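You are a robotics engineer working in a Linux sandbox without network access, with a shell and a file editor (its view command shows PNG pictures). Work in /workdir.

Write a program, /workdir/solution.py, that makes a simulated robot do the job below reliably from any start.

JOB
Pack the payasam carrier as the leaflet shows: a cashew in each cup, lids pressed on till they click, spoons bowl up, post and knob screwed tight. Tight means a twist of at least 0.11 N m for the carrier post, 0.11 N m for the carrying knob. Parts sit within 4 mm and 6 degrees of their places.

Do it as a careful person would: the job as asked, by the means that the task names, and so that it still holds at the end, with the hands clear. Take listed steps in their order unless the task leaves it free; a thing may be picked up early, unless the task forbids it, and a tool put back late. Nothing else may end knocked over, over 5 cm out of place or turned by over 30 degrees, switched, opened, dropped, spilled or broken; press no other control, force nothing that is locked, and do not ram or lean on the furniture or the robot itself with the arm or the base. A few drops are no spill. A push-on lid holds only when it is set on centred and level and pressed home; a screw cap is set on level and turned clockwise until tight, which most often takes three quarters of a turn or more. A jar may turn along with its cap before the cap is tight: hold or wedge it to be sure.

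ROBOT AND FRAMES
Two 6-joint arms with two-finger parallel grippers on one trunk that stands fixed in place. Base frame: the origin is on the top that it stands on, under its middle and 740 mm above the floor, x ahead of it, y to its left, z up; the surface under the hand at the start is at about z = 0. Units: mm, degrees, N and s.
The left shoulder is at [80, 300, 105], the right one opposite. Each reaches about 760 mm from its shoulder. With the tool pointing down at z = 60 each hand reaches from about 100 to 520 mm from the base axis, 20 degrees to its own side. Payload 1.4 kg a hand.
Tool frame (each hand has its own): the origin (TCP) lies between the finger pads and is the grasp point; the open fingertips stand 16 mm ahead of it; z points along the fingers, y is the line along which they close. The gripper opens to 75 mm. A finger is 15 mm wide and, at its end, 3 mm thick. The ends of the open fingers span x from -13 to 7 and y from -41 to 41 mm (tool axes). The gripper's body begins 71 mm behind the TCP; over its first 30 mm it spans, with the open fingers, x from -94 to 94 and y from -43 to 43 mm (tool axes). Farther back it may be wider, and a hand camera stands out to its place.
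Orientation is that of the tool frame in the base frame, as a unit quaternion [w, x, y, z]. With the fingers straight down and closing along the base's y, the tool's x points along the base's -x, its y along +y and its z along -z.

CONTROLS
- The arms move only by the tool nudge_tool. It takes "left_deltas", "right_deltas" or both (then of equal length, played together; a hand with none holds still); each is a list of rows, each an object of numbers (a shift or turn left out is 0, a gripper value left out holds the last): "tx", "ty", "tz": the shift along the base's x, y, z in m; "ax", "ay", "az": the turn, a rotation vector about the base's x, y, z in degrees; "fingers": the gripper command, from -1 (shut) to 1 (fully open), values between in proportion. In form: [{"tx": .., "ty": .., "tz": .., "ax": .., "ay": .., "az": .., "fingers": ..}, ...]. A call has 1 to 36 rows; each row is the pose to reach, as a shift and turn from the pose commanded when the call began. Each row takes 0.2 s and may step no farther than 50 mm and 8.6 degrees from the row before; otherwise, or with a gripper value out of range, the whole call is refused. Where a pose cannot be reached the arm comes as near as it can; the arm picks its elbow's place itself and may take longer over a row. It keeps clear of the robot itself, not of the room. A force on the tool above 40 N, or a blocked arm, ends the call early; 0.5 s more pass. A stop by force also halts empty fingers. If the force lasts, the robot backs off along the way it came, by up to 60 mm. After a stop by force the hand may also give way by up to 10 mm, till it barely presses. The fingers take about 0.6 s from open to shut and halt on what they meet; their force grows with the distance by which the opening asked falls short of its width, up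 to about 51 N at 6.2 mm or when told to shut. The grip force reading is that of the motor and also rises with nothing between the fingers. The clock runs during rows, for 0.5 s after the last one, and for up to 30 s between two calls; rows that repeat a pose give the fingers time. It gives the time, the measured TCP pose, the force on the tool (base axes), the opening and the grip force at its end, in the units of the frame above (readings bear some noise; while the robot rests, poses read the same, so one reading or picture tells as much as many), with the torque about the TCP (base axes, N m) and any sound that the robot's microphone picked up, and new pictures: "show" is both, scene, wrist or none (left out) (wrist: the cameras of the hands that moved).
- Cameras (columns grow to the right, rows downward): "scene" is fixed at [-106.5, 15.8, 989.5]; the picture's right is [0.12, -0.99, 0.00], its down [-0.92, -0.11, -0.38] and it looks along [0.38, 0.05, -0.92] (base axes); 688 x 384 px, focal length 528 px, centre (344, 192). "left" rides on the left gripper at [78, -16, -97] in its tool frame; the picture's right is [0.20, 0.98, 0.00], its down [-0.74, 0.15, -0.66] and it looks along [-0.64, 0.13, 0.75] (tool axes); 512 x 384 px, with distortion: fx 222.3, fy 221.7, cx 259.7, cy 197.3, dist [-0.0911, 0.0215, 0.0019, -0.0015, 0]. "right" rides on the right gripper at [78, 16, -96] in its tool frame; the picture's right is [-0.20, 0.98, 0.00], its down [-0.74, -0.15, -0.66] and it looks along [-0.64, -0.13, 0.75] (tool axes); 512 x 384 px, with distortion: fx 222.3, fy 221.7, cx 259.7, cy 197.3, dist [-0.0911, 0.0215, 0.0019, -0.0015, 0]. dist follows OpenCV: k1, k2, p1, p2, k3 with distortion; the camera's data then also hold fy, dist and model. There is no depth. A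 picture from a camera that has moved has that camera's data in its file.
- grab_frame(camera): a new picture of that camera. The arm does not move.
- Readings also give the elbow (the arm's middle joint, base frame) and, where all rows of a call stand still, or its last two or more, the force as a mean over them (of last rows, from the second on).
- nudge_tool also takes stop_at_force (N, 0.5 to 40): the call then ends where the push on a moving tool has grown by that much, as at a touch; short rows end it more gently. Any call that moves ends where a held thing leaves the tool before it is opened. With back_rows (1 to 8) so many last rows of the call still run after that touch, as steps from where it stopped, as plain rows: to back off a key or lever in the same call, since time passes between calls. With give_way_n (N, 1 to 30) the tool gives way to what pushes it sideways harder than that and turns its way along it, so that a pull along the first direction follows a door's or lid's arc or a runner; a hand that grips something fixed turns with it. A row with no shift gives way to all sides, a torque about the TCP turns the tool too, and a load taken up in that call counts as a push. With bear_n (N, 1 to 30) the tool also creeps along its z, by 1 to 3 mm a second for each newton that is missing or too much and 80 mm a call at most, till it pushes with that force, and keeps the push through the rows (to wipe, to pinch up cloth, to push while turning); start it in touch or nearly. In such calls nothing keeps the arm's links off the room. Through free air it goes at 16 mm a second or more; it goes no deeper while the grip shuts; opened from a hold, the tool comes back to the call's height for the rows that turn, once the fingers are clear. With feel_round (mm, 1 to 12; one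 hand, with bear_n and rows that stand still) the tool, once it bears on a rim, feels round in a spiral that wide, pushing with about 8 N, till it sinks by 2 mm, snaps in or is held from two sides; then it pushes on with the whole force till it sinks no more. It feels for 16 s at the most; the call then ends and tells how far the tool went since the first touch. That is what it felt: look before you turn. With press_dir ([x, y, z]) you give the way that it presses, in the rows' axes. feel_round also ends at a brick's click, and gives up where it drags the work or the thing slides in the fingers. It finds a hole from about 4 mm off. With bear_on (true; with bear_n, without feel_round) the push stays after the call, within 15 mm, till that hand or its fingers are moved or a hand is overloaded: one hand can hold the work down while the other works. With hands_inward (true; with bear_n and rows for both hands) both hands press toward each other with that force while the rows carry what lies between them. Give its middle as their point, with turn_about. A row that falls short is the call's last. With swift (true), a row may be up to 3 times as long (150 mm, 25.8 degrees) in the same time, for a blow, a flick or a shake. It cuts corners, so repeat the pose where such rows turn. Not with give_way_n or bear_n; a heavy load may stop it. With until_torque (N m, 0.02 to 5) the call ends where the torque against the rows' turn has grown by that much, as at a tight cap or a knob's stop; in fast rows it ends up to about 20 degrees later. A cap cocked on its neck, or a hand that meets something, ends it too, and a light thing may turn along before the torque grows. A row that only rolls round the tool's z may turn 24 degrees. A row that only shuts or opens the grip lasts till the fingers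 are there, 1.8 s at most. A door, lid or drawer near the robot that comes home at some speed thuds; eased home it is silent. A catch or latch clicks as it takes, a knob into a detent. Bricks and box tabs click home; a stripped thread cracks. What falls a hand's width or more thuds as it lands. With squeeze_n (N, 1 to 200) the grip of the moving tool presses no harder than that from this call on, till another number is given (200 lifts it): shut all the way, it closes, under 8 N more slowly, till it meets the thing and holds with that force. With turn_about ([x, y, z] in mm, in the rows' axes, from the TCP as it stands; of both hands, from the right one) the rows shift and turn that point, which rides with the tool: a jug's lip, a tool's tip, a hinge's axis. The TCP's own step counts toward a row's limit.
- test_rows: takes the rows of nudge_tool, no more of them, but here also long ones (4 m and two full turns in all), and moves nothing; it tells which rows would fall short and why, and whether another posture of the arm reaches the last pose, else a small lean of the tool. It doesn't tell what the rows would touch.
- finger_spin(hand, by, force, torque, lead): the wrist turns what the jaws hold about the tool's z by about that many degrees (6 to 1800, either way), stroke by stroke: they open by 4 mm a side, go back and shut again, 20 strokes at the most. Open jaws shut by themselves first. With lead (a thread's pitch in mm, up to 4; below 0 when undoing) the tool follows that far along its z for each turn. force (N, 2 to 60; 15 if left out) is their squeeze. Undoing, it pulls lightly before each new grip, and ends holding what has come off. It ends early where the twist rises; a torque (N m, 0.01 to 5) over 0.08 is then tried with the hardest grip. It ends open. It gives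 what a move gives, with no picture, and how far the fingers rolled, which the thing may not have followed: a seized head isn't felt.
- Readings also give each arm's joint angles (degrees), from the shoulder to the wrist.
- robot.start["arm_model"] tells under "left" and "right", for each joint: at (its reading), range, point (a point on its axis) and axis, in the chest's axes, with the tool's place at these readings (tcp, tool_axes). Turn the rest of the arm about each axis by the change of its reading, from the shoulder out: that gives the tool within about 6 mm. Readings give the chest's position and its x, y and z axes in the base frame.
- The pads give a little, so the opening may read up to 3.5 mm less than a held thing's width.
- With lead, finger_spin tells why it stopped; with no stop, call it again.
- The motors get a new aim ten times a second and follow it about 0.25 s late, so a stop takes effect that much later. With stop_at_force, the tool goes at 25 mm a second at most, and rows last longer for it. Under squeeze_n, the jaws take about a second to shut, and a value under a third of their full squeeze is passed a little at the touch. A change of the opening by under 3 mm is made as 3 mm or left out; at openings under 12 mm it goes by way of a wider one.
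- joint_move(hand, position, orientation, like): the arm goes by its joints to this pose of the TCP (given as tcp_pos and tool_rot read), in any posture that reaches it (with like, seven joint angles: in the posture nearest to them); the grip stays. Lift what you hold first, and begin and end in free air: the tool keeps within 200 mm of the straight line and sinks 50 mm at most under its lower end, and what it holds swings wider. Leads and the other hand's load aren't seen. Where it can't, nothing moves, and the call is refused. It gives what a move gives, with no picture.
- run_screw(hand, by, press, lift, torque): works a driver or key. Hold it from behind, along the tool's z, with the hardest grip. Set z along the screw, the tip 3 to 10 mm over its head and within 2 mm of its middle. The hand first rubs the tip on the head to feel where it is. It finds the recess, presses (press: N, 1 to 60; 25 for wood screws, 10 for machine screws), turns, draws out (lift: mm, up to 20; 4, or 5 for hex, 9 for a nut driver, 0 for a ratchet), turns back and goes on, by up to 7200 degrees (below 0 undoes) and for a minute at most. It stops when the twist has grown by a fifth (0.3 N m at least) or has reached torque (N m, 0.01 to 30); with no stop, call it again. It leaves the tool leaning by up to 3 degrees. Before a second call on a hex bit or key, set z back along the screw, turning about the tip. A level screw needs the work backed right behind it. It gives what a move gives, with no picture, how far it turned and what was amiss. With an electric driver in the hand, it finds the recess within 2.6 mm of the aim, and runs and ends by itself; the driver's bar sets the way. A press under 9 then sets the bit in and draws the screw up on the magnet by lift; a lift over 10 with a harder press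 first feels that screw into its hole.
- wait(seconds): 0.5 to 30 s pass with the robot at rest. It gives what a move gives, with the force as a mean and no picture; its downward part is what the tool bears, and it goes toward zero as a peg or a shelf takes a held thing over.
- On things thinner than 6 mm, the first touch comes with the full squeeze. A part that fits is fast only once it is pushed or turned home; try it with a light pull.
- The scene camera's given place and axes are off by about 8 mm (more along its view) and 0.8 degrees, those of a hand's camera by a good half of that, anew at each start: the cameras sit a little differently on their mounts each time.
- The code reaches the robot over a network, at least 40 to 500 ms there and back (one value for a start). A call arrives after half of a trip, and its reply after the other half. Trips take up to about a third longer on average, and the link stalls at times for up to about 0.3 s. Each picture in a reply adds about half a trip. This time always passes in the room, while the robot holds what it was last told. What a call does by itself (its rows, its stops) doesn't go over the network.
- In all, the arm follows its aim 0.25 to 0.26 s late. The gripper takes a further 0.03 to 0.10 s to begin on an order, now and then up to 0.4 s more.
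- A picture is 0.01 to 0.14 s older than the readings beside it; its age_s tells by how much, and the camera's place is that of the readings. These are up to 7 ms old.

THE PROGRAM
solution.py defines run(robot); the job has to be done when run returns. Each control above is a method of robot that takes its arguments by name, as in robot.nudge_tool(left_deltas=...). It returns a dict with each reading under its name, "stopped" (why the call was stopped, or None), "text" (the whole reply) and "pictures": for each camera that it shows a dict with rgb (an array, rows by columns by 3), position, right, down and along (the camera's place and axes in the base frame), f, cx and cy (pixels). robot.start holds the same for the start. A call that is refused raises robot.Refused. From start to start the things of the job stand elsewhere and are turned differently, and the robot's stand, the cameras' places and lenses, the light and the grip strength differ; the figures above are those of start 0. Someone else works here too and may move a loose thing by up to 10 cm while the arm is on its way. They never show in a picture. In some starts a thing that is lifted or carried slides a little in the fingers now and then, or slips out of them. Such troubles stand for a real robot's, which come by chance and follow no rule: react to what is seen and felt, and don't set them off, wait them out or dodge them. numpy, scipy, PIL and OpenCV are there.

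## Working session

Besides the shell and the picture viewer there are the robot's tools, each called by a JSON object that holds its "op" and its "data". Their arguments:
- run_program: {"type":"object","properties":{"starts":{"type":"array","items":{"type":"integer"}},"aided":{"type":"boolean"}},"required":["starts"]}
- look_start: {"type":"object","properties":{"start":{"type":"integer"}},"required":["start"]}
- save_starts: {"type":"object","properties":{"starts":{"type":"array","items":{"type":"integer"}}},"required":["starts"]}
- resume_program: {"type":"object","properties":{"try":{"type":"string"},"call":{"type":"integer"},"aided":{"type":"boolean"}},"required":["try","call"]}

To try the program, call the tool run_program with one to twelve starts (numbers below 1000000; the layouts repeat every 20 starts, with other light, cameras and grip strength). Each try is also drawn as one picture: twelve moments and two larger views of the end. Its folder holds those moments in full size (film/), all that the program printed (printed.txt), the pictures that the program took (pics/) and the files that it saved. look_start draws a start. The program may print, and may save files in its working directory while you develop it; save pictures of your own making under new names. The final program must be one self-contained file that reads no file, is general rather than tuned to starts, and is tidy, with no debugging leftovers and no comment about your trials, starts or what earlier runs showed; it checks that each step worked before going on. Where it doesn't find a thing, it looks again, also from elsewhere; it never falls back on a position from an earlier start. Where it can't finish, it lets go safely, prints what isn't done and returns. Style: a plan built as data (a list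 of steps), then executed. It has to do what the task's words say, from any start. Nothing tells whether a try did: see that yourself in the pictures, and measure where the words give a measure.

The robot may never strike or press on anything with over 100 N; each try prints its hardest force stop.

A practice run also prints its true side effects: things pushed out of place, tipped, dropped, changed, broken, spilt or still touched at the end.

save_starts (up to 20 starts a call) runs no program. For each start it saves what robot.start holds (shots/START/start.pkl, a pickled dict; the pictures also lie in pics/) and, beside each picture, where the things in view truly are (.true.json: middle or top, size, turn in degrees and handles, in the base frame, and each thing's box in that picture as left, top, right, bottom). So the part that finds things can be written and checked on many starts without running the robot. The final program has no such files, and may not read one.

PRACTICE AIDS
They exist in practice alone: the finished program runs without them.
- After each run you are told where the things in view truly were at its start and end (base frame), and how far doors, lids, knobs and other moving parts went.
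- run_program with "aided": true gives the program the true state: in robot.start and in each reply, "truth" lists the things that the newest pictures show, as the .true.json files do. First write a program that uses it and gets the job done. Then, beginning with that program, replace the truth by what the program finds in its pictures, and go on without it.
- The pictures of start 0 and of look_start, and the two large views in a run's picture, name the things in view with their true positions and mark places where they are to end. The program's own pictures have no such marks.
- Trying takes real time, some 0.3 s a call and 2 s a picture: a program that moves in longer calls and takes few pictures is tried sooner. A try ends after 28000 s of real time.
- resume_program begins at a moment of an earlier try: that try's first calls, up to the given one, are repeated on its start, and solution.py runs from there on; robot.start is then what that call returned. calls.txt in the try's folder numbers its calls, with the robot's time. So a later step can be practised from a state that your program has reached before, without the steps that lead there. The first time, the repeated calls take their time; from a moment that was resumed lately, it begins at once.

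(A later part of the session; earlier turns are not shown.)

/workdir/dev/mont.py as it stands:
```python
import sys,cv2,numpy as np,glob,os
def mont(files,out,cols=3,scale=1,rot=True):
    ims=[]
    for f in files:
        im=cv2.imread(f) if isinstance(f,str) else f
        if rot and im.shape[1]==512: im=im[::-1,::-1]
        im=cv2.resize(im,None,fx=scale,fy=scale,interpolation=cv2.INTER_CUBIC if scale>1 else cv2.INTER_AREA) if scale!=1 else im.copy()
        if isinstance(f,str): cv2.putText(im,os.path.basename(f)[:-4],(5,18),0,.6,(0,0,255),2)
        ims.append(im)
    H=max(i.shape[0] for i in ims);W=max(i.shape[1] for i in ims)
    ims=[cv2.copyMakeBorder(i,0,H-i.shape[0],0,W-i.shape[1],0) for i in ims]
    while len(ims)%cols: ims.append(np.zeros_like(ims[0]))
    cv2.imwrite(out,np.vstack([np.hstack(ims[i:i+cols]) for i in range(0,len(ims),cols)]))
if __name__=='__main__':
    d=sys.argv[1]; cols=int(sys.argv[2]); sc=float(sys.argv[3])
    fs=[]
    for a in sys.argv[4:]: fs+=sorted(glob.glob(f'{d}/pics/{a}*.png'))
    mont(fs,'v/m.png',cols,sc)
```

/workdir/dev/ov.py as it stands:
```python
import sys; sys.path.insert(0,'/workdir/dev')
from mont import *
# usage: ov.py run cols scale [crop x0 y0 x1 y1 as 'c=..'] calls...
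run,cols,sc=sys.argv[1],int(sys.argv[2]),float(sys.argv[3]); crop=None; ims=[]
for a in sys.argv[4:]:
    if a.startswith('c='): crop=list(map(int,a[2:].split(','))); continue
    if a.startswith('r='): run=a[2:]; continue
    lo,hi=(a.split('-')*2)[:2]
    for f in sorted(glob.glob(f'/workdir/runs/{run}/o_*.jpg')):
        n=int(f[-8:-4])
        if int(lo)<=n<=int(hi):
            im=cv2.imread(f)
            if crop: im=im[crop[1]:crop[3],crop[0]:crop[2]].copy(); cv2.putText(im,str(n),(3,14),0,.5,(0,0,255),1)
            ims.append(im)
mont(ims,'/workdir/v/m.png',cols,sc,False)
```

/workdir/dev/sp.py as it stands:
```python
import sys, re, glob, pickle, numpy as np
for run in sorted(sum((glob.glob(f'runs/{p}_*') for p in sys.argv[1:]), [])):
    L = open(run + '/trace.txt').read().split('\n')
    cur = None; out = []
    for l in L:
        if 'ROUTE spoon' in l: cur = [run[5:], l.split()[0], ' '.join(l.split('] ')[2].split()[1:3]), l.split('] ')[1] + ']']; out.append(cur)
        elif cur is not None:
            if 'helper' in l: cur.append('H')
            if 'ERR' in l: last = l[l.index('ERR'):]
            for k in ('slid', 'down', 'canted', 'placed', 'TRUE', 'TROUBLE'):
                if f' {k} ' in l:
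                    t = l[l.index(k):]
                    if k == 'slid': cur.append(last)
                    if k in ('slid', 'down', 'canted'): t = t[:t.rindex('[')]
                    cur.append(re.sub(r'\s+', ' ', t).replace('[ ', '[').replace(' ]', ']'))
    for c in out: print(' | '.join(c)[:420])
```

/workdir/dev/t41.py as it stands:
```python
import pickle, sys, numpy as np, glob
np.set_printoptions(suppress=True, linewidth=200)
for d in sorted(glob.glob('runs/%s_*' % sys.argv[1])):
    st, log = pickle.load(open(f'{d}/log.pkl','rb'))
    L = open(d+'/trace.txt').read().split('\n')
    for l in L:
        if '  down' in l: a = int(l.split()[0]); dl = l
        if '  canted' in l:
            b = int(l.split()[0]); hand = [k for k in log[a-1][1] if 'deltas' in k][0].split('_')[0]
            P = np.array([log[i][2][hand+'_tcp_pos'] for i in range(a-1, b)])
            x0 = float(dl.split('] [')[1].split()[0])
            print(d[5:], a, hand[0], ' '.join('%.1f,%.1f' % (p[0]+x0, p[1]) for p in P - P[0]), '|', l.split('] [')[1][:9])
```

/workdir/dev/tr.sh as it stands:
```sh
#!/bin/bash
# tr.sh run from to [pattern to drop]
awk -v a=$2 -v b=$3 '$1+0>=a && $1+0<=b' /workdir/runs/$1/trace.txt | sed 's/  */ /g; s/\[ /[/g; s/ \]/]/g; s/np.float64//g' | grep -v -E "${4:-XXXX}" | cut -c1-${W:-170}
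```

```bash
cd /workdir; export OMP_NUM_THREADS=1; python3 dev/sp.py 042 | sed -E 's/\| H //; s/\| \[[^]]*\] \|/|/' | cut -c10-330; python3 dev/t41.py 042
```

```text
81 | 1024 | right 15.0 | ERR[ 3. -1. -2.] 1/4 | slid [5.1 -1. 3.1] 1.5  | down [4.3 -0.7 0.] [1.1 -0.7 87.6]  | canted [6.4 -0.6 -0.1] [3. -0.8 87.5]  | placed [5.5 -2. -0.1] [-0.5 2.4] 4.6 0.43 | TRUE spoon [1.1 1.1] 59.0 tilt 1 yaw 0
81 | 1062 | right 20.0 | ERR[-0.  0. -1.] 1/1 | slid [4.4 -0.2 3.6] 1.6  | down [4.8 -0.2 0.3] [1.4 -0.2 87.9]  | canted [6.9 -0.2 -0.] [2.8 -0.4 87.5]  | placed [1.4 -0.4 -0.] [2.2 0.2] 1.0 0.42 | TRUE spoon [1.9 0.1] 59.0 tilt 0 yaw 1
81 | 1106 | right 20.0 | ERR[ 1.  1. -1.] 0/0 | slid [4.8 -1. 2.9] 1.6  | down [5.1 0.1 0.6] [1.7 -0.1 88.1]  | canted [6.3 0.4 0.3] [3.1 -0.6 87.8]  | placed [3.7 -2.1 -0.1] [-10.7 0.9] 9.3 0.42 | placed [3.1 -1.4 -0.2] [-10.3 0.] 8.5 0.3 | placed [2.8 -0.6 -0.2] [-10.3 0.] 8.2 0.4 | placed [2.7 -0.6 -0.2] [-10.3 -0.] 
81 | 1155 | left 15.0 | ERR[1. 1. 2.] 0/2 | slid [4.9 -0.4 3.1] 1.7  | down [5.6 -0.4 2.5] [1.9 -0.3 90.1]  | canted [6.5 -0.3 2.5] [2.9 0.1 90.]  | placed [8.9 1.8 0.] [-9.4 0.] 11.6 0.25 | placed [4.5 0.4 0.] [-8.6 0.] 8.1 0.36 | placed [-0.2 -1.1 -0.] [-7.7 2.8] 5.2 0.44 | placed [-0.2 -1.1 -0.] [-7.7 2.8] 5.2 0.12 |
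81 | 1212 | right 10.0 | ERR[-0.  0. -2.] 0/0 | slid [4.5 0.2 4.3] 1.1  | down [4.7 0.1 -0.7] [1.8 0. 86.9]  | canted [5.9 -0.6 -0.8] [3.1 -0.8 86.7]  | placed [2.4 -0.2 -0.] [1.7 0.] 0.2 0.37 | TRUE spoon [1.9 -1.1] 59.0 tilt 0 yaw -7
81 | 1248 | right 20.0 | ERR[ 0.  1. -2.] 1/0 | slid [5.1 -0.3 4.5] 1.3  | down [5.3 0.1 -0.3] [2. -0.1 87.2]  | canted [7.8 -0.3 -0.2] [3.9 -0.8 87.3]  | placed [0.8 -0.5 0.] [4.2 -0.3] 2.8 0.46 | TRUE spoon [3.1 -0.1] 59.0 tilt 1 yaw -1
93 | 1258 | right 20.0 | ERR[ 1. -2. -1.] 1/1 | slid [4.7 0.9 4.5] 1.0  | down [4.2 0.9 0.7] [0.9 0.5 88.2]  | canted [7.1 0.3 0.7] [3.2 -0.6 88.2]  | placed [3. -1. -0.1] [-10.1 -0.8] 7.9 0.39 | placed [0.8 0.3 -0.1] [-9.7 -1.5] 6.3 0.36 | placed [4.8 0.6 -0.] [-9.8 -0.1] 8.9 0.41 | placed [2.8 0.6 0.] [-10. 0.] 7.7 0.
93 | 1319 | left 20.0 | ERR[ 2. -1. -2.] 0/2 | slid [4.9 0.7 3.1] 1.7  | down [5.5 0.8 -0.4] [1.4 0.4 87.1]  | canted [6.8 0.3 -0.7] [2.8 0.5 86.8]  | placed [4.7 -0.1 0.] [0.5 0.] 2.1 0.33 | TRUE spoon [1. 0.] 59.0 tilt 0 yaw -1
93 | 1364 | right 30.0 | ERR[ 2. -1.  2.] 1/2 | slid [5.5 0.9 3.2] 1.9  | down [5.6 1.6 3.4] [1.6 0.9 90.9]  | canted [7.2 0.9 2.9] [2.8 0.3 90.4]  | placed [0.2 -0.1 0.] [5.2 -0.7] 3.9 0.46 | TRUE spoon [3. 0.] 59.0 tilt 2 yaw 1
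93 | 1417 | right 10.0 | ERR[3. 0. 1.] 2/3 | slid [4.8 -1.3 3.1] 1.5  | down [5.5 0.1 0.5] [1.4 -0.3 88.]  | canted [6.9 -0.2 0.4] [2.9 -0.8 87.9]  | placed [6.7 -1.8 -0.] [-9.3 -0.8] 9.9 0.31 | placed [6.6 -1.8 0.] [-9.6 -0.8] 10.0 0.26 | placed [6.7 -1.8 0.] [-9.6 -0.8] 10.0 0.19 | placed [3.5 -2.1 0.] [-7.7 0.6] 6.9 
93 | 1469 | left 10.0 | ERR[ 3.  1. -3.] 1/1 | slid [5.3 0.1 4.5] 1.4  | down [5.5 -0.1 -1.1] [2.2 0.2 86.4]  | canted [6.7 0.2 -2.] [3.3 0.6 85.6]  | placed [7. 0.1 -0.] [2.2 0.3] 2.4 0.35 | TRUE spoon [2. 1.] 59.0 tilt 0 yaw 1
93 | 1511 | right 20.0 | ERR[-0. -0. -1.] 1/0 | slid [3.9 -0.5 4.8] 1.7  | down [4.5 0.1 0.1] [0.6 -0.1 87.6]  | canted [7. -0.1 0.1] [2.8 -0.6 87.6]  | placed [1.6 0.1 0.] [2.5 -0.3] 1.4 0.3 | TRUE spoon [1. 1.] 59.0 tilt 0 yaw 4
96 | 1267 | right 25.0 | ERR[-0.  1. -2.] 0/1 | slid [4.9 0.2 3.4] 1.7  | down [6. 0.7 -0.1] [2.1 0.4 87.5]  | canted [6.8 0.7 -0.1] [2.8 0.3 87.5]  | placed [2.7 -0.9 -0.] [2.4 0.2] 0.9 0.5 | TRUE spoon [3. 0.3] 59.0 tilt 1 yaw 0
96 | 1311 | right 30.0 | ERR[ 1.  0. -0.] 1/4 | slid [4.1 0.3 3.1] 1.4  | down [5.7 0.4 0.6] [2. -0.2 88.1]  | canted [8.5 0.6 0.4] [4.7 -0.5 87.9]  | placed [1.5 0.2 0.] [5. -0.5] 2.9 0.36 | TRUE spoon [3.7 -1.] 59.0 tilt 4 yaw 2
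96 | 1353 | right 20.0 | ERR[ 1. -1. -1.] 1/0 | slid [4.2 0.1 3.9] 1.3  | down [4.7 0.4 -0.] [1.4 0.1 87.5]  | canted [7.3 0.7 -0.1] [3.6 -0.2 87.4]  | placed [5.7 0.4 0.] [3.3 -0.8] 1.2 0.35 | TRUE spoon [3. -0.3] 59.0 tilt 2 yaw -1
96 | 1391 | right 20.0 | ERR[ 1.  0. -2.] 1/1 | slid [3.4 0. 3.4] 1.4  | down [5.9 0.4 -0.1] [2.2 0.1 87.5]  | canted [6.8 0.1 -0.3] [3. -0.3 87.2]  | placed [6.4 -0.3 -0.] [-9.1 -0.2] 9.7 0.46 | placed [5.8 -0.2 -0.] [-9.3 -0.1] 9.4 0.3 | placed [5.8 -0.1 -0.] [-9.5 -0.1] 9.5 0.36 | placed [10.2 -1.4 0.] [-9.6 1.6] 12.
96 | 1442 | right 10.0 | ERR[ 1.  0. -2.] 2/0 | slid [3.9 0.8 5.1] 1.8  | down [4. 0.3 -0.2] [0.6 -0.1 87.3]  | canted [7.1 0.3 -0.4] [3.4 -0.5 87.1]  | placed [2.2 -0.2 -0.] [3.4 -0.1] 1.3 0.51 | TRUE spoon [3.3 -0.] 59.0 tilt 1 yaw 0
98 | 924 | left 30.0 | ERR[ 1. -1. -2.] 1/1 | slid [4.9 0.2 3.9] 1.6  | down [6.4 -0.8 -0.1] [3.2 -0.5 87.5]  | canted [6.4 -0.8 -0.1] [3.2 -0.5 87.5]  | placed [1.4 -0.3 0.] [5.5 0.2] 2.9 0.37 | TRUE spoon [4. 0.4] 59.0 tilt 4 yaw -1
98 | 963 | right 20.0 | ERR[-1.  0. -1.] 1/1 | slid [3.8 -0.3 3.9] 1.4  | down [5.1 0.2 0.2] [2.1 -0.1 87.8]  | canted [6.3 0.1 0.3] [3. -0.2 87.9] 
98 | 1009 | left 10.0 | ERR[ 2. -0. -2.] 2/1 | slid [4.2 0.7 3.3] 1.4  | down [6.8 0.4 -0.4] [3.1 0.1 87.1]  | canted [6.8 0.4 -0.4] [3.1 0.1 87.1]  | placed [8.1 -0. -0.1] [-12.5 0.2] 13.4 0.4 | placed [9. 1.6 -0.1] [-10.3 1.2] 12.5 0.29 | placed [8.4 1.2 -0.2] [-10.4 1.3] 12.1 0.29 | placed [5.8 0.8 -0.1] [-10.2 -0.6]
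98 | 1053 | left 10.0 | ERR[ 2.  0. -2.] 2/1 | slid [3.9 1.1 4.6] 1.4  | down [3.5 0.9 -0.9] [0.9 0.8 86.6]  | canted [6.8 1.2 -0.8] [3.2 0.9 86.7]  | placed [4.5 2.2 -0.] [-10. 1.1] 9.2 0.49 | placed [4.4 1.5 0.] [-10.1 0.8] 9.3 0.35 | placed [5.6 2.3 0.] [-9.9 0.9] 9.9 0.3 | placed [4.9 1. 0.1] [-10.3 -0.4] 9.7 0.36 |
98 | 1102 | left 25.0 | ERR[ 2.  1. -2.] 2/0 | slid [3.8 -0.3 2.8] 1.3  | down [4.8 -0. -0.1] [1.7 0. 87.5]  | canted [7.3 -0.1 0.3] [3.5 0.1 87.8]  | placed [-0.2 0.5 0.] [2.9 -0.1] 2.4 0.39 | TRUE spoon [2.6 0.] 59.0 tilt 0 yaw -2
98 | 1141 | right 35.0 | ERR[ 1.  1. -1.] 1/1 | slid [5.8 0.1 4.] 1.8  | down [5.3 -0.6 -0.2] [2. -0.6 87.4]  | canted [7.8 0.1 -0.4] [3.8 -0.2 87.1]  | placed [-0.4 -0.5 -0.1] [8.8 0.7] 6.4 0.32 | placed [0.4 -0.6 -0.1] [8.6 0.9] 5.9 0.32 | placed [0.3 -0.4 -0.1] [8.6 0.9] 5.9 0.33 | placed [0.6 -0.6 -0.] [10.1 1.6] 6.
98 | 1192 | left 10.0 | ERR[ 2.  1. -3.] 1/0 | slid [5.3 0.1 4.] 1.6  | down [5.2 0.2 -1.2] [2. 0.2 86.4]  | canted [6.1 0.3 -2.1] [2.9 0.5 85.5]  | placed [3.7 1.2 -0.] [-9.3 0.7] 8.2 0.37 | placed [3.6 0.4 0.] [-9.5 0.3] 8.2 0.39 | placed [3.2 0.3 0.] [-9.5 0.3] 8.0 0.29 | placed [3. -0. 0.1] [-9.5 0.2] 7.8 0.38 | TRO
98 | 1243 | left 20.0 | ERR[ 2.  1. -2.] 1/0 | slid [5.4 -0.5 4.2] 1.9  | down [5. -0.3 -0.6] [1.8 -0.2 86.9]  | canted [8.8 -0.5 -0.6] [4.7 -0.1 86.9]  | placed [3.5 1.9 -0.] [-10.5 1.3] 8.8 0.29 | placed [2.6 -0.4 0.] [-10.8 0.7] 8.4 0.36 | placed [3.6 -1.4 0.] [-10.2 1.] 8.8 0.4 | placed [3.6 -3.4 0.1] [-10.1 0.6] 9.
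98 | 1290 | left 0.0 | ERR[ 1.  1. -1.] 1/1 | slid [3.9 0.2 4.3] 1.5  | down [4.2 -0. -0.5] [1.1 -0.1 87.]  | canted [5.9 0.5 -0.6] [2.9 1. 86.9]  | placed [4.9 -0.3 -0.] [-9. 0.8] 8.8 0.37 | placed [5.1 -0.1 -0.] [-9.5 -0.] 9.2 0.34 | placed [4.7 0. -0.] [-9.7 -0.1] 9.1 0.34 | placed [4.6 -0.1 -0.] [-9.8 -0.1] 9.0 0.28
98 | 1337 | right 35.0 | ERR[ 1.  1. -1.] 0/1 | slid [4.1 0.2 3.] 1.6  | down [5.8 0.6 0.7] [2.4 0.3 88.2]  | canted [9.1 1.3 0.5] [5.5 0.3 88.]  | placed [6.1 -0.4 0.] [4.8 -0.1] 0.4 0.28 | TRUE spoon [3. -0.4] 59.0 tilt 3 yaw 0
98 | 1384 | right 20.0 | ERR[-0.  0. -0.] 1/0 | slid [4.2 1. 4.7] 1.5  | down [4.5 1.1 0.9] [1.2 1. 88.4]  | canted [7.1 0.6 1.1] [3.5 0. 88.6]  | placed [7.2 -0.3 -0.] [-7.9 0.3] 9.5 0.32 | placed [6.8 -0.2 -0.] [-8.1 0.3] 9.3 0.27 | placed [6.8 -0.2 -0.] [-8. 0.3] 9.3 0.19 | placed [6.8 -0.2 -0.] [-8. 0.3] 9.3 0.17 | 
98 | 1439 | left 10.0 | ERR[ 1.  1. -3.] 1/0 | slid [4.3 0.1 3.5] 1.7  | down [4.8 -0. -0.5] [1.5 -0. 87.]  | canted [7.2 0.2 -0.7] [3.5 0.6 86.8]  | placed [3. -0.7 0.] [3.5 0.6] 1.2 0.35 | TRUE spoon [2.4 -0.] 59.0 tilt 0 yaw -2
99 | 1215 | right 15.0 | ERR[ 1. -1. -3.] 2/1 | slid [5.3 -0.2 4.1] 1.7  | down [5.3 0.1 -0.8] [1.2 0.4 86.7]  | canted [8.1 0.5 -0.9] [3.2 -0. 86.6]  | placed [2.9 -0.8 -0.] [2. 0.7] 1.0 0.47 | TRUE spoon [2. 0.] 59.0 tilt 0 yaw 0
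99 | 1253 | right 20.0 | ERR[ 2. -1. -3.] 3/2 | slid [5.2 -0.3 3.9] 1.8  | down [4.6 -0.6 -1.1] [0.5 -0.3 86.4]  | canted [7.6 0.2 -1.4] [3.5 -0.3 86.1]  | placed [2.2 -0.2 0.] [1.9 -0.5] 0.9 0.37 | TRUE spoon [2. 0.] 59.0 tilt 0 yaw -3
99 | 1295 | right 15.0 | ERR[ 2. -0. -0.] 2/2 | slid [3.8 0.8 2.8] 1.5  | down [4.1 0.5 1.4] [0.1 0.7 88.9]  | canted [6.2 1.1 1.4] [2.8 0.2 88.9]  | placed [1. -0.4 -0.] [1.8 0.6] 1.6 0.38 | TRUE spoon [2. 0.] 59.0 tilt 0 yaw -1
99 | 1358 | right 10.0 | TROUBLE there is no room for the fingers at the spoon
99 | 1362 | right 25.0 | ERR[ 1. -0. -1.] 0/0 | slid [5.4 0.1 5.] 1.7  | down [4.8 -0.8 0.5] [0.7 -0.1 88.]  | canted [8.8 -0.3 0.3] [4. -0.8 87.8]  | placed [-0.4 0.3 -0.] [5.1 -1.] 4.7 0.41 | TRUE spoon [3. -1.] 59.0 tilt 3 yaw 0
042_start81 1054 r 1.1,0.0 2.9,-1.3 3.7,-1.5 4.0,-1.6 |  3.  -0.8
042_start81 1099 r 1.4,0.0 3.8,-0.9 4.0,-1.1 |  2.8 -0.4
042_start81 1138 r 1.7,0.0 2.1,-0.3 2.6,-0.7 3.1,-0.7 |  3.1 -0.6
042_start81 1195 l 1.9,0.0 2.9,0.6 3.1,0.6 3.5,0.6 |  2.9  0.1
042_start81 1241 r 1.8,0.0 3.5,-1.2 4.0,-1.5 |  3.1 -0.8
042_start81 1276 r 2.0,0.0 2.8,-1.4 3.3,-1.6 3.5,-1.7 4.6,-1.9 |  3.9 -0.8
042_start93 1295 r 0.9,0.0 3.2,-2.0 3.5,-2.0 4.0,-2.3 4.7,-2.7 |  3.2 -0.6
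042_start93 1354 l 1.4,0.0 1.7,0.1 2.1,0.2 2.6,0.2 2.7,0.2 3.0,0.4 |  2.8  0.5
042_start93 1410 r 1.6,0.0 4.0,-1.7 4.8,-1.7 |  2.8  0.3
042_start93 1453 r 1.4,0.0 3.2,-1.0 4.4,-1.2 |  2.9 -0.8
042_start93 1502 l 2.2,0.0 4.5,1.2 |  3.3  0.6
042_start93 1556 r 0.6,0.0 1.1,-0.7 2.9,-0.8 3.1,-0.9 |  2.8 -0.6
042_start96 1305 r 2.1,0.0 2.9,-0.2 |  2.8  0.3
042_start96 1345 r 2.0,0.0 2.4,-0.1 2.8,-0.1 5.0,-0.2 |  4.7 -0.5
042_start96 1383 r 1.4,0.0 3.1,-0.9 3.7,-1.0 5.0,-1.0 |  3.6 -0.2
042_start96 1427 r 2.2,0.0 3.0,-0.4 |  3.  -0.3
042_start96 1478 r 0.6,0.0 1.5,0.2 2.4,0.2 3.2,-0.2 |  3.4 -0.5
042_start98 958 l 3.2,0.0 |  3.2 -0.5
042_start98 1002 r 2.1,0.0 3.2,-0.5 3.5,-0.5 |  3.  -0.2
042_start98 1039 l 3.1,0.0 |  3.1  0.1
042_start98 1086 l 0.9,0.0 1.0,0.1 3.4,0.6 |  3.2  0.9
042_start98 1134 l 1.7,0.0 1.8,0.6 3.6,0.8 |  3.5  0.1
042_start98 1176 r 2.0,0.0 3.8,-0.9 5.7,-0.4 |  3.8 -0.2
042_start98 1228 l 2.0,0.0 2.8,0.3 |  2.9  0.5
042_start98 1274 l 1.8,0.0 2.7,0.8 5.3,0.7 |  4.7 -0.1
042_start98 1320 l 1.1,0.0 1.3,0.2 2.3,0.9 3.0,1.2 |  2.9  1. 
042_start98 1377 r 2.4,0.0 2.9,-0.2 5.8,-0.1 |  5.5  0.3
042_start98 1422 r 1.2,0.0 1.7,-0.9 3.0,-1.1 3.9,-1.3 |  3.5  0. 
042_start98 1471 l 1.5,0.0 2.6,1.2 3.1,1.4 4.5,1.6 |  3.5  0.6
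042_start99 1243 r 1.2,0.0 1.2,-0.8 1.4,-1.0 2.6,-1.0 2.8,-1.1 3.6,-1.2 |  3.2 -0. 
042_start99 1286 r 0.5,0.0 1.0,0.3 1.9,-0.2 2.7,-0.2 3.5,-0.1 |  3.5 -0.3
042_start99 1330 r 0.1,0.0 0.4,-0.2 1.1,-0.3 1.8,-0.4 2.5,-0.7 2.8,-0.8 2.9,-0.8 |  2.8  0.2
042_start99 1390 r 0.7,0.0 1.0,-0.6 1.8,-0.6 2.4,-0.8 4.0,-0.9 |  4.  -0.8
```

```bash
cd /workdir; W=200 dev/tr.sh 042_start93 715 960 'settle|out of reach' | cut -c1-200
```

```text
715 ! heard: snap ['heard']
715 press 18 [1. -2.8 -1.5] [3. -2.8 18.5]
720 TRUE lid [81.1 -79.2] 60.0 tilt 0 yaw -10
720 CKPT after 11 True
720 STEP 12 lid pressed on cup 4
720 ROUTE lid [332. -144. 4.] [270. -18. 55.] 0.7 right 20.0 40 120.0 [-0. -0. 0.] direct
723 look r [0.1 0. 0.5] carrier:0.32/0.3 spoon:0.19/0.6 lid:0.70/1.0 stand:0.23/1.0 stand:0.04/0.6
728 look r [-0.6 -0.7 -0.3] carrier:0.38/0.2 lid:0.72/1.0 stand:0.18/1.0
731 look r [-0.1 -0. 0.3] carrier:0.36/0.2 stand:0.13/1.0
738 look r [-0.1 -1.2 0.1] carrier:0.32/0.2 lid:0.71/0.8>[0.2 0.1 0.1 -0.7 0. 0.8] stand:0.14/1.0 
738 width 57.4
740 look r [0.1 0. -0.1] carrier:0.44/0.4 lid:0.43/0.8 
741 helper [104] 119
742 look r [-0.2 -0.4 -0.2] carrier:0.43/0.4 lid:0.46/0.8>[0.4 0.1 0.6 -0.2 1.5 0.3] 
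743 look l [0.3 -0.6 0.6] carrier:0.47/0.4 lid:0.53/0.7>[0.6 -0.1 -2.3 0.4 1.9 -0.7] 
745 look r [0.2 -0.1 -0.3] carrier:0.47/0.4 lid:0.49/0.8>[-0.2 0.2 0.9 -0.3 -2.1 0.5] 
746 look l [0.1 -0.1 0.2] carrier:0.47/0.4 lid:0.41/0.7 
749 first [-1.2 0.4 2.2] 0.2 [0.5 1.1 3.9]
750 look r [0.1 -0.2 -0.1] carrier:0.47/0.4 lid:0.52/0.7>[0.8 -0. -0.8 -0. 7.1 -0.5] 
751 look l [-0.1 -0. -0.] carrier:0.47/0.4 lid:0.47/0.6>[-0.1 -0.1 1. 0.1 -2.6 -0.2] 
751 seen [-0.5 0.1 1.7] 4.5
753 look r [-0. -0.1 0.2] carrier:0.46/0.4 lid:0.51/0.7>[-0.1 0. -0.6 -0.2 1.4 0.5] 
754 look l [-0. 0. -0.] carrier:0.46/0.4 lid:0.33/0.6 
754 second [-0.5 0.7 0.9] 1.7 [1.4 2.5 4.5]
758 look r [-0.1 -0.1 -0.2] carrier:0.46/0.4 lid:0.58/1.0>[-3.2 4.5 0.6 -1.4 -0.4 -0.]
758 placed [-2.8 4. -0.] 1.5 0.58
761 look r [-0.4 0.1 0.2] carrier:0.40/0.5 lid:0.58/0.9 stand:0.27/1.0
761 placed [-3.3 3.8 0.] 1.6 0.58
763 look r [0.4 -0.9 -0.] carrier:0.43/0.5 spoon:0.14/1.0 spoon:0.01/0.9 lid:0.66/0.8
763 placed [-3.2 3.8 -0.1] 1.7 0.66
765 look r [-0.1 -0.6 -0.5] carrier:0.41/0.5 spoon:0.04/0.7 lid:0.60/0.9
765 placed [-3.3 4. -0.2] 1.6 0.6
765 TROUBLE the lid does not sit right
767 ROUTE lid [270. -17. 54.] [268. -22. 55.] 0.1 right 10.0 50 120.0 [-0. 0. 0.] direct
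769 look r [-0.3 -0.5 -0.3] carrier:0.44/0.5 lid:0.64/0.8
771 look r [0. -0.6 0.3] carrier:0.43/0.4 lid:0.64/0.8
775 look r [-0.2 -0.3 -0.5] carrier:0.47/0.4
780 look r [0. -0.5 -0.1] carrier:0.45/0.4 lid:0.47/0.7 
780 width 57.4
782 look r [-0.4 -0. -0.4] carrier:0.47/0.4 lid:0.52/0.7 
783 helper [154] 122
784 look r [0.3 0.1 0.2] carrier:0.46/0.4 lid:0.50/0.7 
785 look l [-0.4 -0.8 -0.2] carrier:0.46/0.5 cup:0.20/0.7 lid:0.45/0.6>[1.2 0.2 -1.6 0. -0.2 -0.1] 
788 look r [0. -0.3 -0.8] carrier:0.46/0.4 lid:0.62/0.7 
789 look l [0.7 -0.2 0.5] carrier:0.36/0.5 lid:0.53/0.5>[1.5 0. 1.5 0.4 -2.4 -0.2] 
794 first [-1.8 1.8 -0.3] 0.4 [1.6 0.3 1.8]
795 look r [-0.1 -0.3 0.2] carrier:0.48/0.4 lid:0.68/0.6>[-1.3 0.1 -1.7 -0.3 2. 0.3] 
796 look l [0.2 -0. 0.2] carrier:0.46/0.5 lid:0.40/0.5 
796 seen [-2.2 2.4 1.6] 1.6
798 look r [-0. -0.2 0.3] carrier:0.48/0.4 lid:0.63/0.5 
799 look l [-0. 0. 0.1] carrier:0.46/0.5 lid:0.43/0.5 
799 second [-3.4 4.3 1.5] 0.8 [2.8 4. 4.3]
801 look r [0.3 -0.1 0.2] carrier:0.49/0.4 lid:0.63/0.5 
802 look l [-0. 0. 0.] carrier:0.46/0.5 lid:0.43/0.5 
802 second [-3.5 4.7 1.8] 1.3 [-0.2 -0.5 3.1]
806 look r [-0.4 -0.2 -0.5] carrier:0.48/0.4 lid:0.62/0.7 
807 look l [0. -0. 0.] carrier:0.45/0.5 lid:0.43/0.6 
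808 first [-1.3 1. 5.6] 0.3 [0.2 -1.4 4.3]
809 stirred [-1.4 1.2 5.6] 0.6 [0.1 1.2 3.6]
810 look r [0.1 -0.2 0.4] carrier:0.47/0.4 lid:0.62/0.7>[-0.7 0. -0.1 -0.7 -6.5 -1.7] 
811 look l [0. -0. 0.1] carrier:0.46/0.5 lid:0.30/0.6 
811 seen [-1. 0.1 6.6] 7.1
816 look r [-0.1 -0.7 -0.4] carrier:0.48/0.4 lid:0.64/0.7>[-0.2 0. 0.3 -0.3 -1.2 -0.4] 
817 look l [-0. 0. -0.] carrier:0.48/0.5 lid:0.34/0.6 
822 first [-0.9 1.3 9.7] 0.2 [-2.5 -3.6 -1.8]
823 stirred [-1.1 1. 11.6] 0.1 [4.1 3.9 1.3]
824 look r [-0.3 0. -0.1] carrier:0.46/0.4 lid:0.60/0.7 
825 look l [-0. -0. 0.] carrier:0.47/0.5 lid:0.39/0.6 
825 seen [-0.7 0.3 11.5] 0.4
830 look r [0.3 -0.4 -0.2] carrier:0.48/0.4 lid:0.65/0.7 
831 look l [-0. -0. 0.] carrier:0.48/0.5 lid:0.41/0.6 
835 first [0.5 -1.3 8.4] 0.1 [1. 0.7 3.5]
836 stirred [-2. 1.1 8.6] 0.2 [1.6 1.7 1.9]
837 look r [-0.8 -0.1 0.1] carrier:0.48/0.4 lid:0.59/0.7 
838 look l [0. -0. 0.1] carrier:0.47/0.5 lid:0.47/0.6 
838 seen [-1.7 0.3 8.7] 0.2
843 look r [0.1 -0.5 0.] carrier:0.44/0.4 lid:0.61/0.7 
844 look l [-0. -0. 0.] carrier:0.49/0.5 lid:0.37/0.6 
845 first [-0.6 -0.9 10.7] 0.3 [1.1 0.7 1.9]
846 stirred [-0.1 -1.6 9.9] 0.0 [3.9 5.2 0.6]
847 look r [-0.1 -0.7 -0.] carrier:0.22/0.4 post:0.16/0.5 lid:0.64/0.7 lid:0.20/0.7 
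848 look l [-0. -0. 0.] carrier:0.46/0.5 lid:0.50/0.6>[-1.6 -0.1 1.8 0.3 -2.7 0.1] 
848 seen [-0.2 1.6 8.3] 2.2
852 TROUBLE something is in the right hand's way
864 look r [0.4 -0.3 0.2] carrier:0.60/0.2 lid:0.58/0.7>[0.5 -0.3 -0.2 -0.5 1.5 0.1] 
871 look r [0.6 0.1 -0.2] carrier:0.58/0.3 lid:0.58/1.0>[0.1 -0.9 -0.1 0.1 0.4 0.]
871 ROUTE lid [151. -22. 2.] [266. -21. 54.] 0.1 right 10.0 73 120.0 [-0. 0. 0.] direct
874 look r [0.1 -0.4 -0.2] carrier:0.57/0.3 lid:0.65/1.0 cup:0.18/0.6
879 look r [-0.3 -0.1 -0.2] carrier:0.55/0.3 lid:0.64/1.0
884 look r [0.6 -0.4 -0.4] carrier:0.57/0.3
890 look r [0.3 -0.1 0.] carrier:0.54/0.2 lid:0.58/0.7 
890 width 57.4
892 look r [0. -0.5 0.1] carrier:0.48/0.4 lid:0.47/0.7 spoon:0.20/0.5 
893 helper [154] 123
894 look r [-0.2 0.1 -0.] carrier:0.46/0.4 lid:0.51/0.7 cup:0.20/0.5 
895 look l [0.5 -0.6 0.6] carrier:0.48/0.5 cup:0.25/0.7 lid:0.42/0.7 
898 look r [-0.2 -0.2 0.] carrier:0.50/0.4 lid:0.58/0.7 
899 look l [-0. 0. 0.] carrier:0.47/0.5 lid:0.43/0.7 
901 first [0.2 0.1 5.7] 0.1 [0.6 3.1 5.7]
902 stirred [-0.3 0.1 5.1] 0.5 [1.6 1.5 2.2]
903 look r [0.3 -0.4 -0.] carrier:0.45/0.4 lid:0.60/0.8>[-1.4 0. 0.1 -0.3 -10.8 -0.4] 
904 look l [-0. -0.1 0.1] carrier:0.46/0.5 lid:0.28/0.7 
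904 seen [-0.6 0.8 5.2] 11.2
914 look r [-0.4 -0.4 -0.] carrier:0.48/0.4 lid:0.55/0.8>[-0.3 0. 0.2 -0.4 -1.6 -0.3] 
915 look l [-0. -0.1 0.] carrier:0.45/0.5 lid:0.33/0.6>[0.6 0.1 -0.8 0.1 -0. 0.3] 
917 TROUBLE something is in the right hand's way
930 look r [0.2 -0.3 -0.] carrier:0.60/0.2 lid:0.55/0.8 cup:0.11/0.6 
937 look r [0.1 0.1 -0.3] carrier:0.58/0.3 lid:0.64/1.0 cup:0.13/0.5
937 ROUTE lid [149. -22. 2.] [268. -21. 54.] 0.1 left 10.0 -76 0.0 [-0. 0. 0.] direct
940 look l [-0.4 0.6 -0.8] carrier:0.45/0.2 lid:0.64/1.0 cup:0.19/0.7
946 look l [0.7 0.7 -0.7] carrier:0.40/0.2 lid:0.64/1.0
951 look l [-0.1 0.6 -0.7] carrier:0.39/0.2
957 look l [-0. 0.2 -0.4] carrier:0.46/0.2 lid:0.63/0.8 
957 width 57.6
959 look l [0.2 0.1 0.] carrier:0.34/0.3 lid:0.52/0.8 
960 helper [153] 127
```

```bash
cd /workdir; W=200 dev/tr.sh 042_start96 782 935 'settle|out of reach|  look' | cut -c1-200; grep -n "other arm" runs/042_start93/trace.txt | cut -c1-260 | head -5; python3 dev/ov.py 042_start93 3 0.9 c=130,60,640,440 746 750 751 754 753 758 789 795 796
```

```text
782 helper [150] 117
783 look r [-0.2 0.2 -0.] carrier:0.40/0.4 lid:0.53/0.7 ERR[1. -0. -2.] 2/0
784 look l [-0.1 0.2 -1.] carrier:0.43/0.5 lid:0.31/0.5>[0.6 0.1 -1.1 -0.1 -0.1 0.1] ERR[0. -1. -1.] 2/0
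787 look r [-0.5 0.2 -0.] carrier:0.43/0.4 lid:0.57/0.7 ERR[-0. -1. -1.] 1/1
788 look l [0. 0. -0.] carrier:0.42/0.5 lid:0.46/0.6 ERR[-0. -1. -1.] 1/1
791 first [-0.8 -0.7 1.9] 0.1 [1. 1.1 3.4]
792 look r [0.2 -0.4 -0.2] carrier:0.41/0.4 lid:0.63/0.7 ERR[-0. -0. -0.] 1/0
793 look l [-0. -0. 0.] carrier:0.43/0.5 lid:0.45/0.6 ERR[-1. -1. -0.] 1/0
793 seen [-0.2 0.4 1.8] 0.1
795 look r [0.1 0. -0.] carrier:0.43/0.4 lid:0.64/0.6 ERR[-0. -0. -1.] 1/1
796 look l [-0. 0. -0.1] carrier:0.43/0.5 lid:0.46/0.5 ERR[-1. -1. -0.] 1/0
796 second [-1.5 2.2 1.6] 0.5 [2.6 2.5 5.5]
798 look r [0.2 -0.2 -0.] carrier:0.49/0.4 lid:0.60/0.6 ERR[-1. -1. -0.] 1/0
799 look l [-0. 0. -0.] carrier:0.43/0.5 lid:0.45/0.6 ERR[-1. -1. -0.] 1/0
799 second [-1.6 2.1 1.9] 0.3 [3.4 3.5 4.3]
803 look r [-0.2 -0.1 -0.2] carrier:0.45/0.5 lid:0.60/1.0>[0.6 2.9 -1.9 -0.8 0.7 -0.]
803 placed [-0.1 4.1 -0.8] 1.1 0.6
806 look r [-0.4 0. -0.] carrier:0.36/0.5 lid:0.58/0.9
806 placed [-0.4 4.2 -1.1] 1.0 0.58
808 look r [0.2 -0.1 -0.5] carrier:0.41/0.5 lid:0.62/0.9
808 placed [-0.3 4.1 -1.] 1.2 0.62
810 look r [-0.6 0. -0.2] carrier:0.40/0.5 lid:0.60/0.9
810 placed [-0.3 4.2 -1.1] 1.2 0.6
810 TROUBLE the lid does not sit right
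812 ROUTE lid [235. -17. 53.] [232. -20. 54.] 0.1 right 10.0 60 110.0 [-0. 0. 0.] direct
814 look r [0.1 -0.5 0.1] carrier:0.42/0.5 lid:0.64/0.9
816 look r [0. -0.2 -0.1] carrier:0.46/0.4 lid:0.61/0.9
819 look r [-0.1 -0.1 -0.1] carrier:0.45/0.4
827 look r [0.1 -0.3 -0.1] carrier:0.46/0.4 lid:0.62/0.7 ERR[1. 1. -3.] 0/1
827 width 57.1
829 look r [-0.1 -0.1 0.] carrier:0.44/0.4 lid:0.57/0.7 ERR[2. 1. -3.] 1/0
830 helper [150] 116
831 look r [0. 0.1 -0.1] carrier:0.46/0.4 lid:0.54/0.7 ERR[1. 1. -3.] 1/0
832 look l [-0.3 0.1 -0.8] carrier:0.43/0.5 lid:0.38/0.5>[1.1 0.1 -1.9 0.1 -0.1 -0.1] ERR[0. -1. -1.] 1/0
835 look r [-0.3 -0.1 0.1] carrier:0.46/0.4 lid:0.63/0.7 ERR[0. -1. -2.] 0/1
836 look l [0. -0. -0.] carrier:0.46/0.5 lid:0.28/0.5 ERR[0. -1. -2.] 0/1
841 first [0.2 0.1 7.] 0.4 [2.6 3. 9.]
842 stirred [-0.1 -0. 7.1] 0.9 [2.1 2.8 6.1]
843 look r [0.3 -0.4 0.2] carrier:0.45/0.4 lid:0.62/0.7 ERR[-0. -1. -2.] 2/1
844 look l [0. -0. 0.1] carrier:0.46/0.5 lid:0.41/0.5>[0.6 0.1 -0.9 -0. 0.1 -0.] ERR[-1. -1. -1.] 2/1
844 seen [0.5 -0.4 7.9] 0.9
847 look r [-0.4 -0. -0.1] carrier:0.43/0.4 lid:0.58/0.7 ERR[-0. -1. -1.] 1/0
848 look l [-0. 0. -0.] carrier:0.45/0.5 lid:0.35/0.5 ERR[-1. -1. -1.] 1/0
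857 first [0.3 1.6 7.7] 0.8 [0.8 3.5 9.5]
858 stirred [0.1 2.9 7.8] 1.4 [2.3 3. 6.2]
859 look r [1.1 -0.9 0.] carrier:0.45/0.4 lid:0.57/0.6 ERR[-1. -0. -0.] 3/2
860 look l [-0. 0.1 -0.1] carrier:0.43/0.5 lid:0.44/0.5 ERR[-1. -0. -0.] 3/2
860 seen [0.8 2.9 7.8] 1.7
863 look r [-0.5 -0.1 -0.5] carrier:0.46/0.4 post:0.19/0.6 lid:0.62/0.7 ERR[-0. -1. -1.] 1/0
864 look l [0. 0. -0.] carrier:0.46/0.5 lid:0.35/0.5 ERR[-0. -1. -1.] 1/0
865 first [-0.3 1.9 1.4] 0.2 [3. 4.3 5.6]
866 look r [0.1 -0. 0.2] carrier:0.46/0.4 lid:0.63/0.6 ERR[-0. -1. -1.] 2/1
867 look l [0. 0. 0.] carrier:0.44/0.5 lid:0.38/0.5 ERR[-1. -1. -0.] 2/1
867 seen [0.3 3.2 1.7] 0.7
869 look r [0. 0. 0.1] carrier:0.45/0.4 lid:0.61/0.5 ERR[-0. -1. -1.] 2/1
870 look l [0. -0. 0.] carrier:0.44/0.5 lid:0.48/0.4 ERR[-0. -1. -1.] 2/1
870 second [-0.8 5.9 1.2] 0.6 [2.9 5. 8.5]
872 look r [0.1 0.1 0.1] carrier:0.49/0.4 lid:0.59/0.5 ERR[-1. -1. -1.] 3/2
873 look l [-0. 0. 0.] carrier:0.44/0.5 lid:0.46/0.4 ERR[-1. -1. -1.] 3/2
873 second [-1.1 6.1 2.3] 1.8 [3. 3.9 5.7]
875 look r [-0.3 -0.4 -0.3] carrier:0.48/0.4 lid:0.62/0.7 ERR[-0. 0. -1.] 1/0
876 look l [-0. 0. 0.] carrier:0.45/0.5 lid:0.43/0.5 ERR[-0. 0. -1.] 1/0
882 first [0.7 -1.2 8.4] 0.2 [1.1 3.5 9.2]
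883 stirred [0.6 -1.1 8.7] 0.3 [1.3 1.1 4.8]
884 look r [-0. 0.1 -0.1] carrier:0.47/0.4 lid:0.63/0.7>[-0.4 0.1 0.6 -0.2 -1.3 -0.] ERR[-0. -1. -1.] 2/2
885 look l [0. 0. 0.] carrier:0.43/0.5 lid:0.34/0.5 ERR[-0. -1. -1.] 2/2
885 seen [1.8 -2.9 8.3] 1.6
888 look r [-0.1 -0.2 -0.2] carrier:0.46/0.4 lid:0.62/0.7 ERR[-1. -1. -1.] 1/1
889 look l [-0. 0. 0.] carrier:0.45/0.5 lid:0.40/0.5 ERR[-0. -1. -1.] 1/1
893 first [-1. -0.7 7.7] 0.1 [1.9 3.5 10.5]
894 stirred [-1.4 -0.8 8.] 0.5 [1.5 4. 5.]
895 look r [0.6 -0.6 0.1] carrier:0.47/0.4 lid:0.63/0.7 ERR[0. -0. -1.] 2/1
896 look l [0.1 0.1 -0.] carrier:0.46/0.5 lid:0.43/0.5 ERR[0. -0. -1.] 2/1
896 seen [-0.4 -2.1 8.1] 0.9
901 look r [-0.6 0.2 -0.] carrier:0.45/0.4 lid:0.65/0.7 ERR[0. -1. -1.] 1/0
902 look l [-0. 0. -0.] carrier:0.45/0.5 lid:0.38/0.5 ERR[0. -0. -1.] 1/0
903 first [0.1 3. 2.1] 0.4 [2.1 0.7 2.3]
904 look r [0.3 -0.3 -0.2] carrier:0.47/0.4 lid:0.60/0.5 ERR[0. -0. -1.] 2/1
905 look l [0. -0. 0.1] carrier:0.47/0.5 lid:0.48/0.4 ERR[-0. -1. -1.] 2/1
905 seen [0.9 4.3 2.3] 1.2
907 look r [0.2 -0.1 -0.] carrier:0.50/0.4 lid:0.63/0.5 ERR[-1. -1. -1.] 2/1
908 look l [0. 0. 0.] carrier:0.46/0.5 lid:0.41/0.5 ERR[-1. -1. -1.] 2/1
908 second [0.2 4.4 2.5] 1.1 [3.3 1.8 5.4]
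910 look r [0.2 -0.1 0.] carrier:0.48/0.4 lid:0.61/0.5 ERR[0. -1. -0.] 2/1
911 look l [-0. -0. -0.] carrier:0.45/0.5 lid:0.38/0.4 ERR[-0. -1. -0.] 2/1
911 second [-0.9 5.3 2.2] 0.9 [2.7 1.2 7.9]
913 look r [-0. -0.1 -0.3] carrier:0.46/0.4 lid:0.63/0.7 ERR[0. -0. -1.] 1/0
914 look l [0. 0. -0.] carrier:0.46/0.5 lid:0.46/0.5 ERR[0. -0. -1.] 1/0
919 first [-0.6 2.8 8.3] 0.3 [1.1 4.7 8.4]
920 stirred [0.2 3.2 8.5] 1.1 [1.7 4.2 5.1]
921 look r [-0.5 0.5 0.2] carrier:0.47/0.4 lid:0.64/0.7 ERR[1. -1. -1.] 2/1
922 look l [0. 0. 0.] carrier:0.48/0.5 lid:0.45/0.5 ERR[0. -1. -0.] 2/1
922 seen [0.2 1.5 9.1] 0.9
924 look r [0.2 -0.5 -0.2] carrier:0.46/0.4 lid:0.65/0.7 ERR[0. -0. -0.] 1/0
925 look l [-0.1 0. -0.1] carrier:0.47/0.5 lid:0.42/0.5 ERR[0. -0. -0.] 1/0
928 first [0.7 -2.6 7.9] 0.0 [1.1 4.1 9.7]
929 stirred [0.2 -1.8 8.2] 0.1 [1.3 2.9 5.3]
930 look r [0.2 -0.2 0.2] carrier:0.51/0.4 lid:0.65/0.7 ERR[-1. -0. -1.] 1/1
931 look l [-0. 0. -0.1] carrier:0.45/0.5 lid:0.42/0.5 ERR[-1. -0. -1.] 1/1
931 seen [1. -2.2 8.5] 0.6
931 TROUBLE the lid does not go in
538:822   ! right hand out of reach, approached as far as the arm can: row 1 (row 1: the arm would meet the other arm; short by 8.0 mm and 1.0 degrees) []
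548:835   ! right hand out of reach, approached as far as the arm can: row 3 (row 3: the arm would meet the other arm; short by 5.0 mm and 0.0 degrees) []
558:845   ! right hand out of reach, approached as far as the arm can: row 2 (row 2: the arm would meet the other arm; short by 5.0 mm and 1.0 degrees) []
564:851   ! right hand out of reach, approached as far as the arm can: row 1 (row 1: the arm would meet the other arm; short by 6.0 mm and 1.0 degrees) []
566:854   ! left hand out of reach, approached as far as the arm can: row 1 (row 1: the arm would meet the other arm; short by 16.0 mm and 1.0 degrees) []
```

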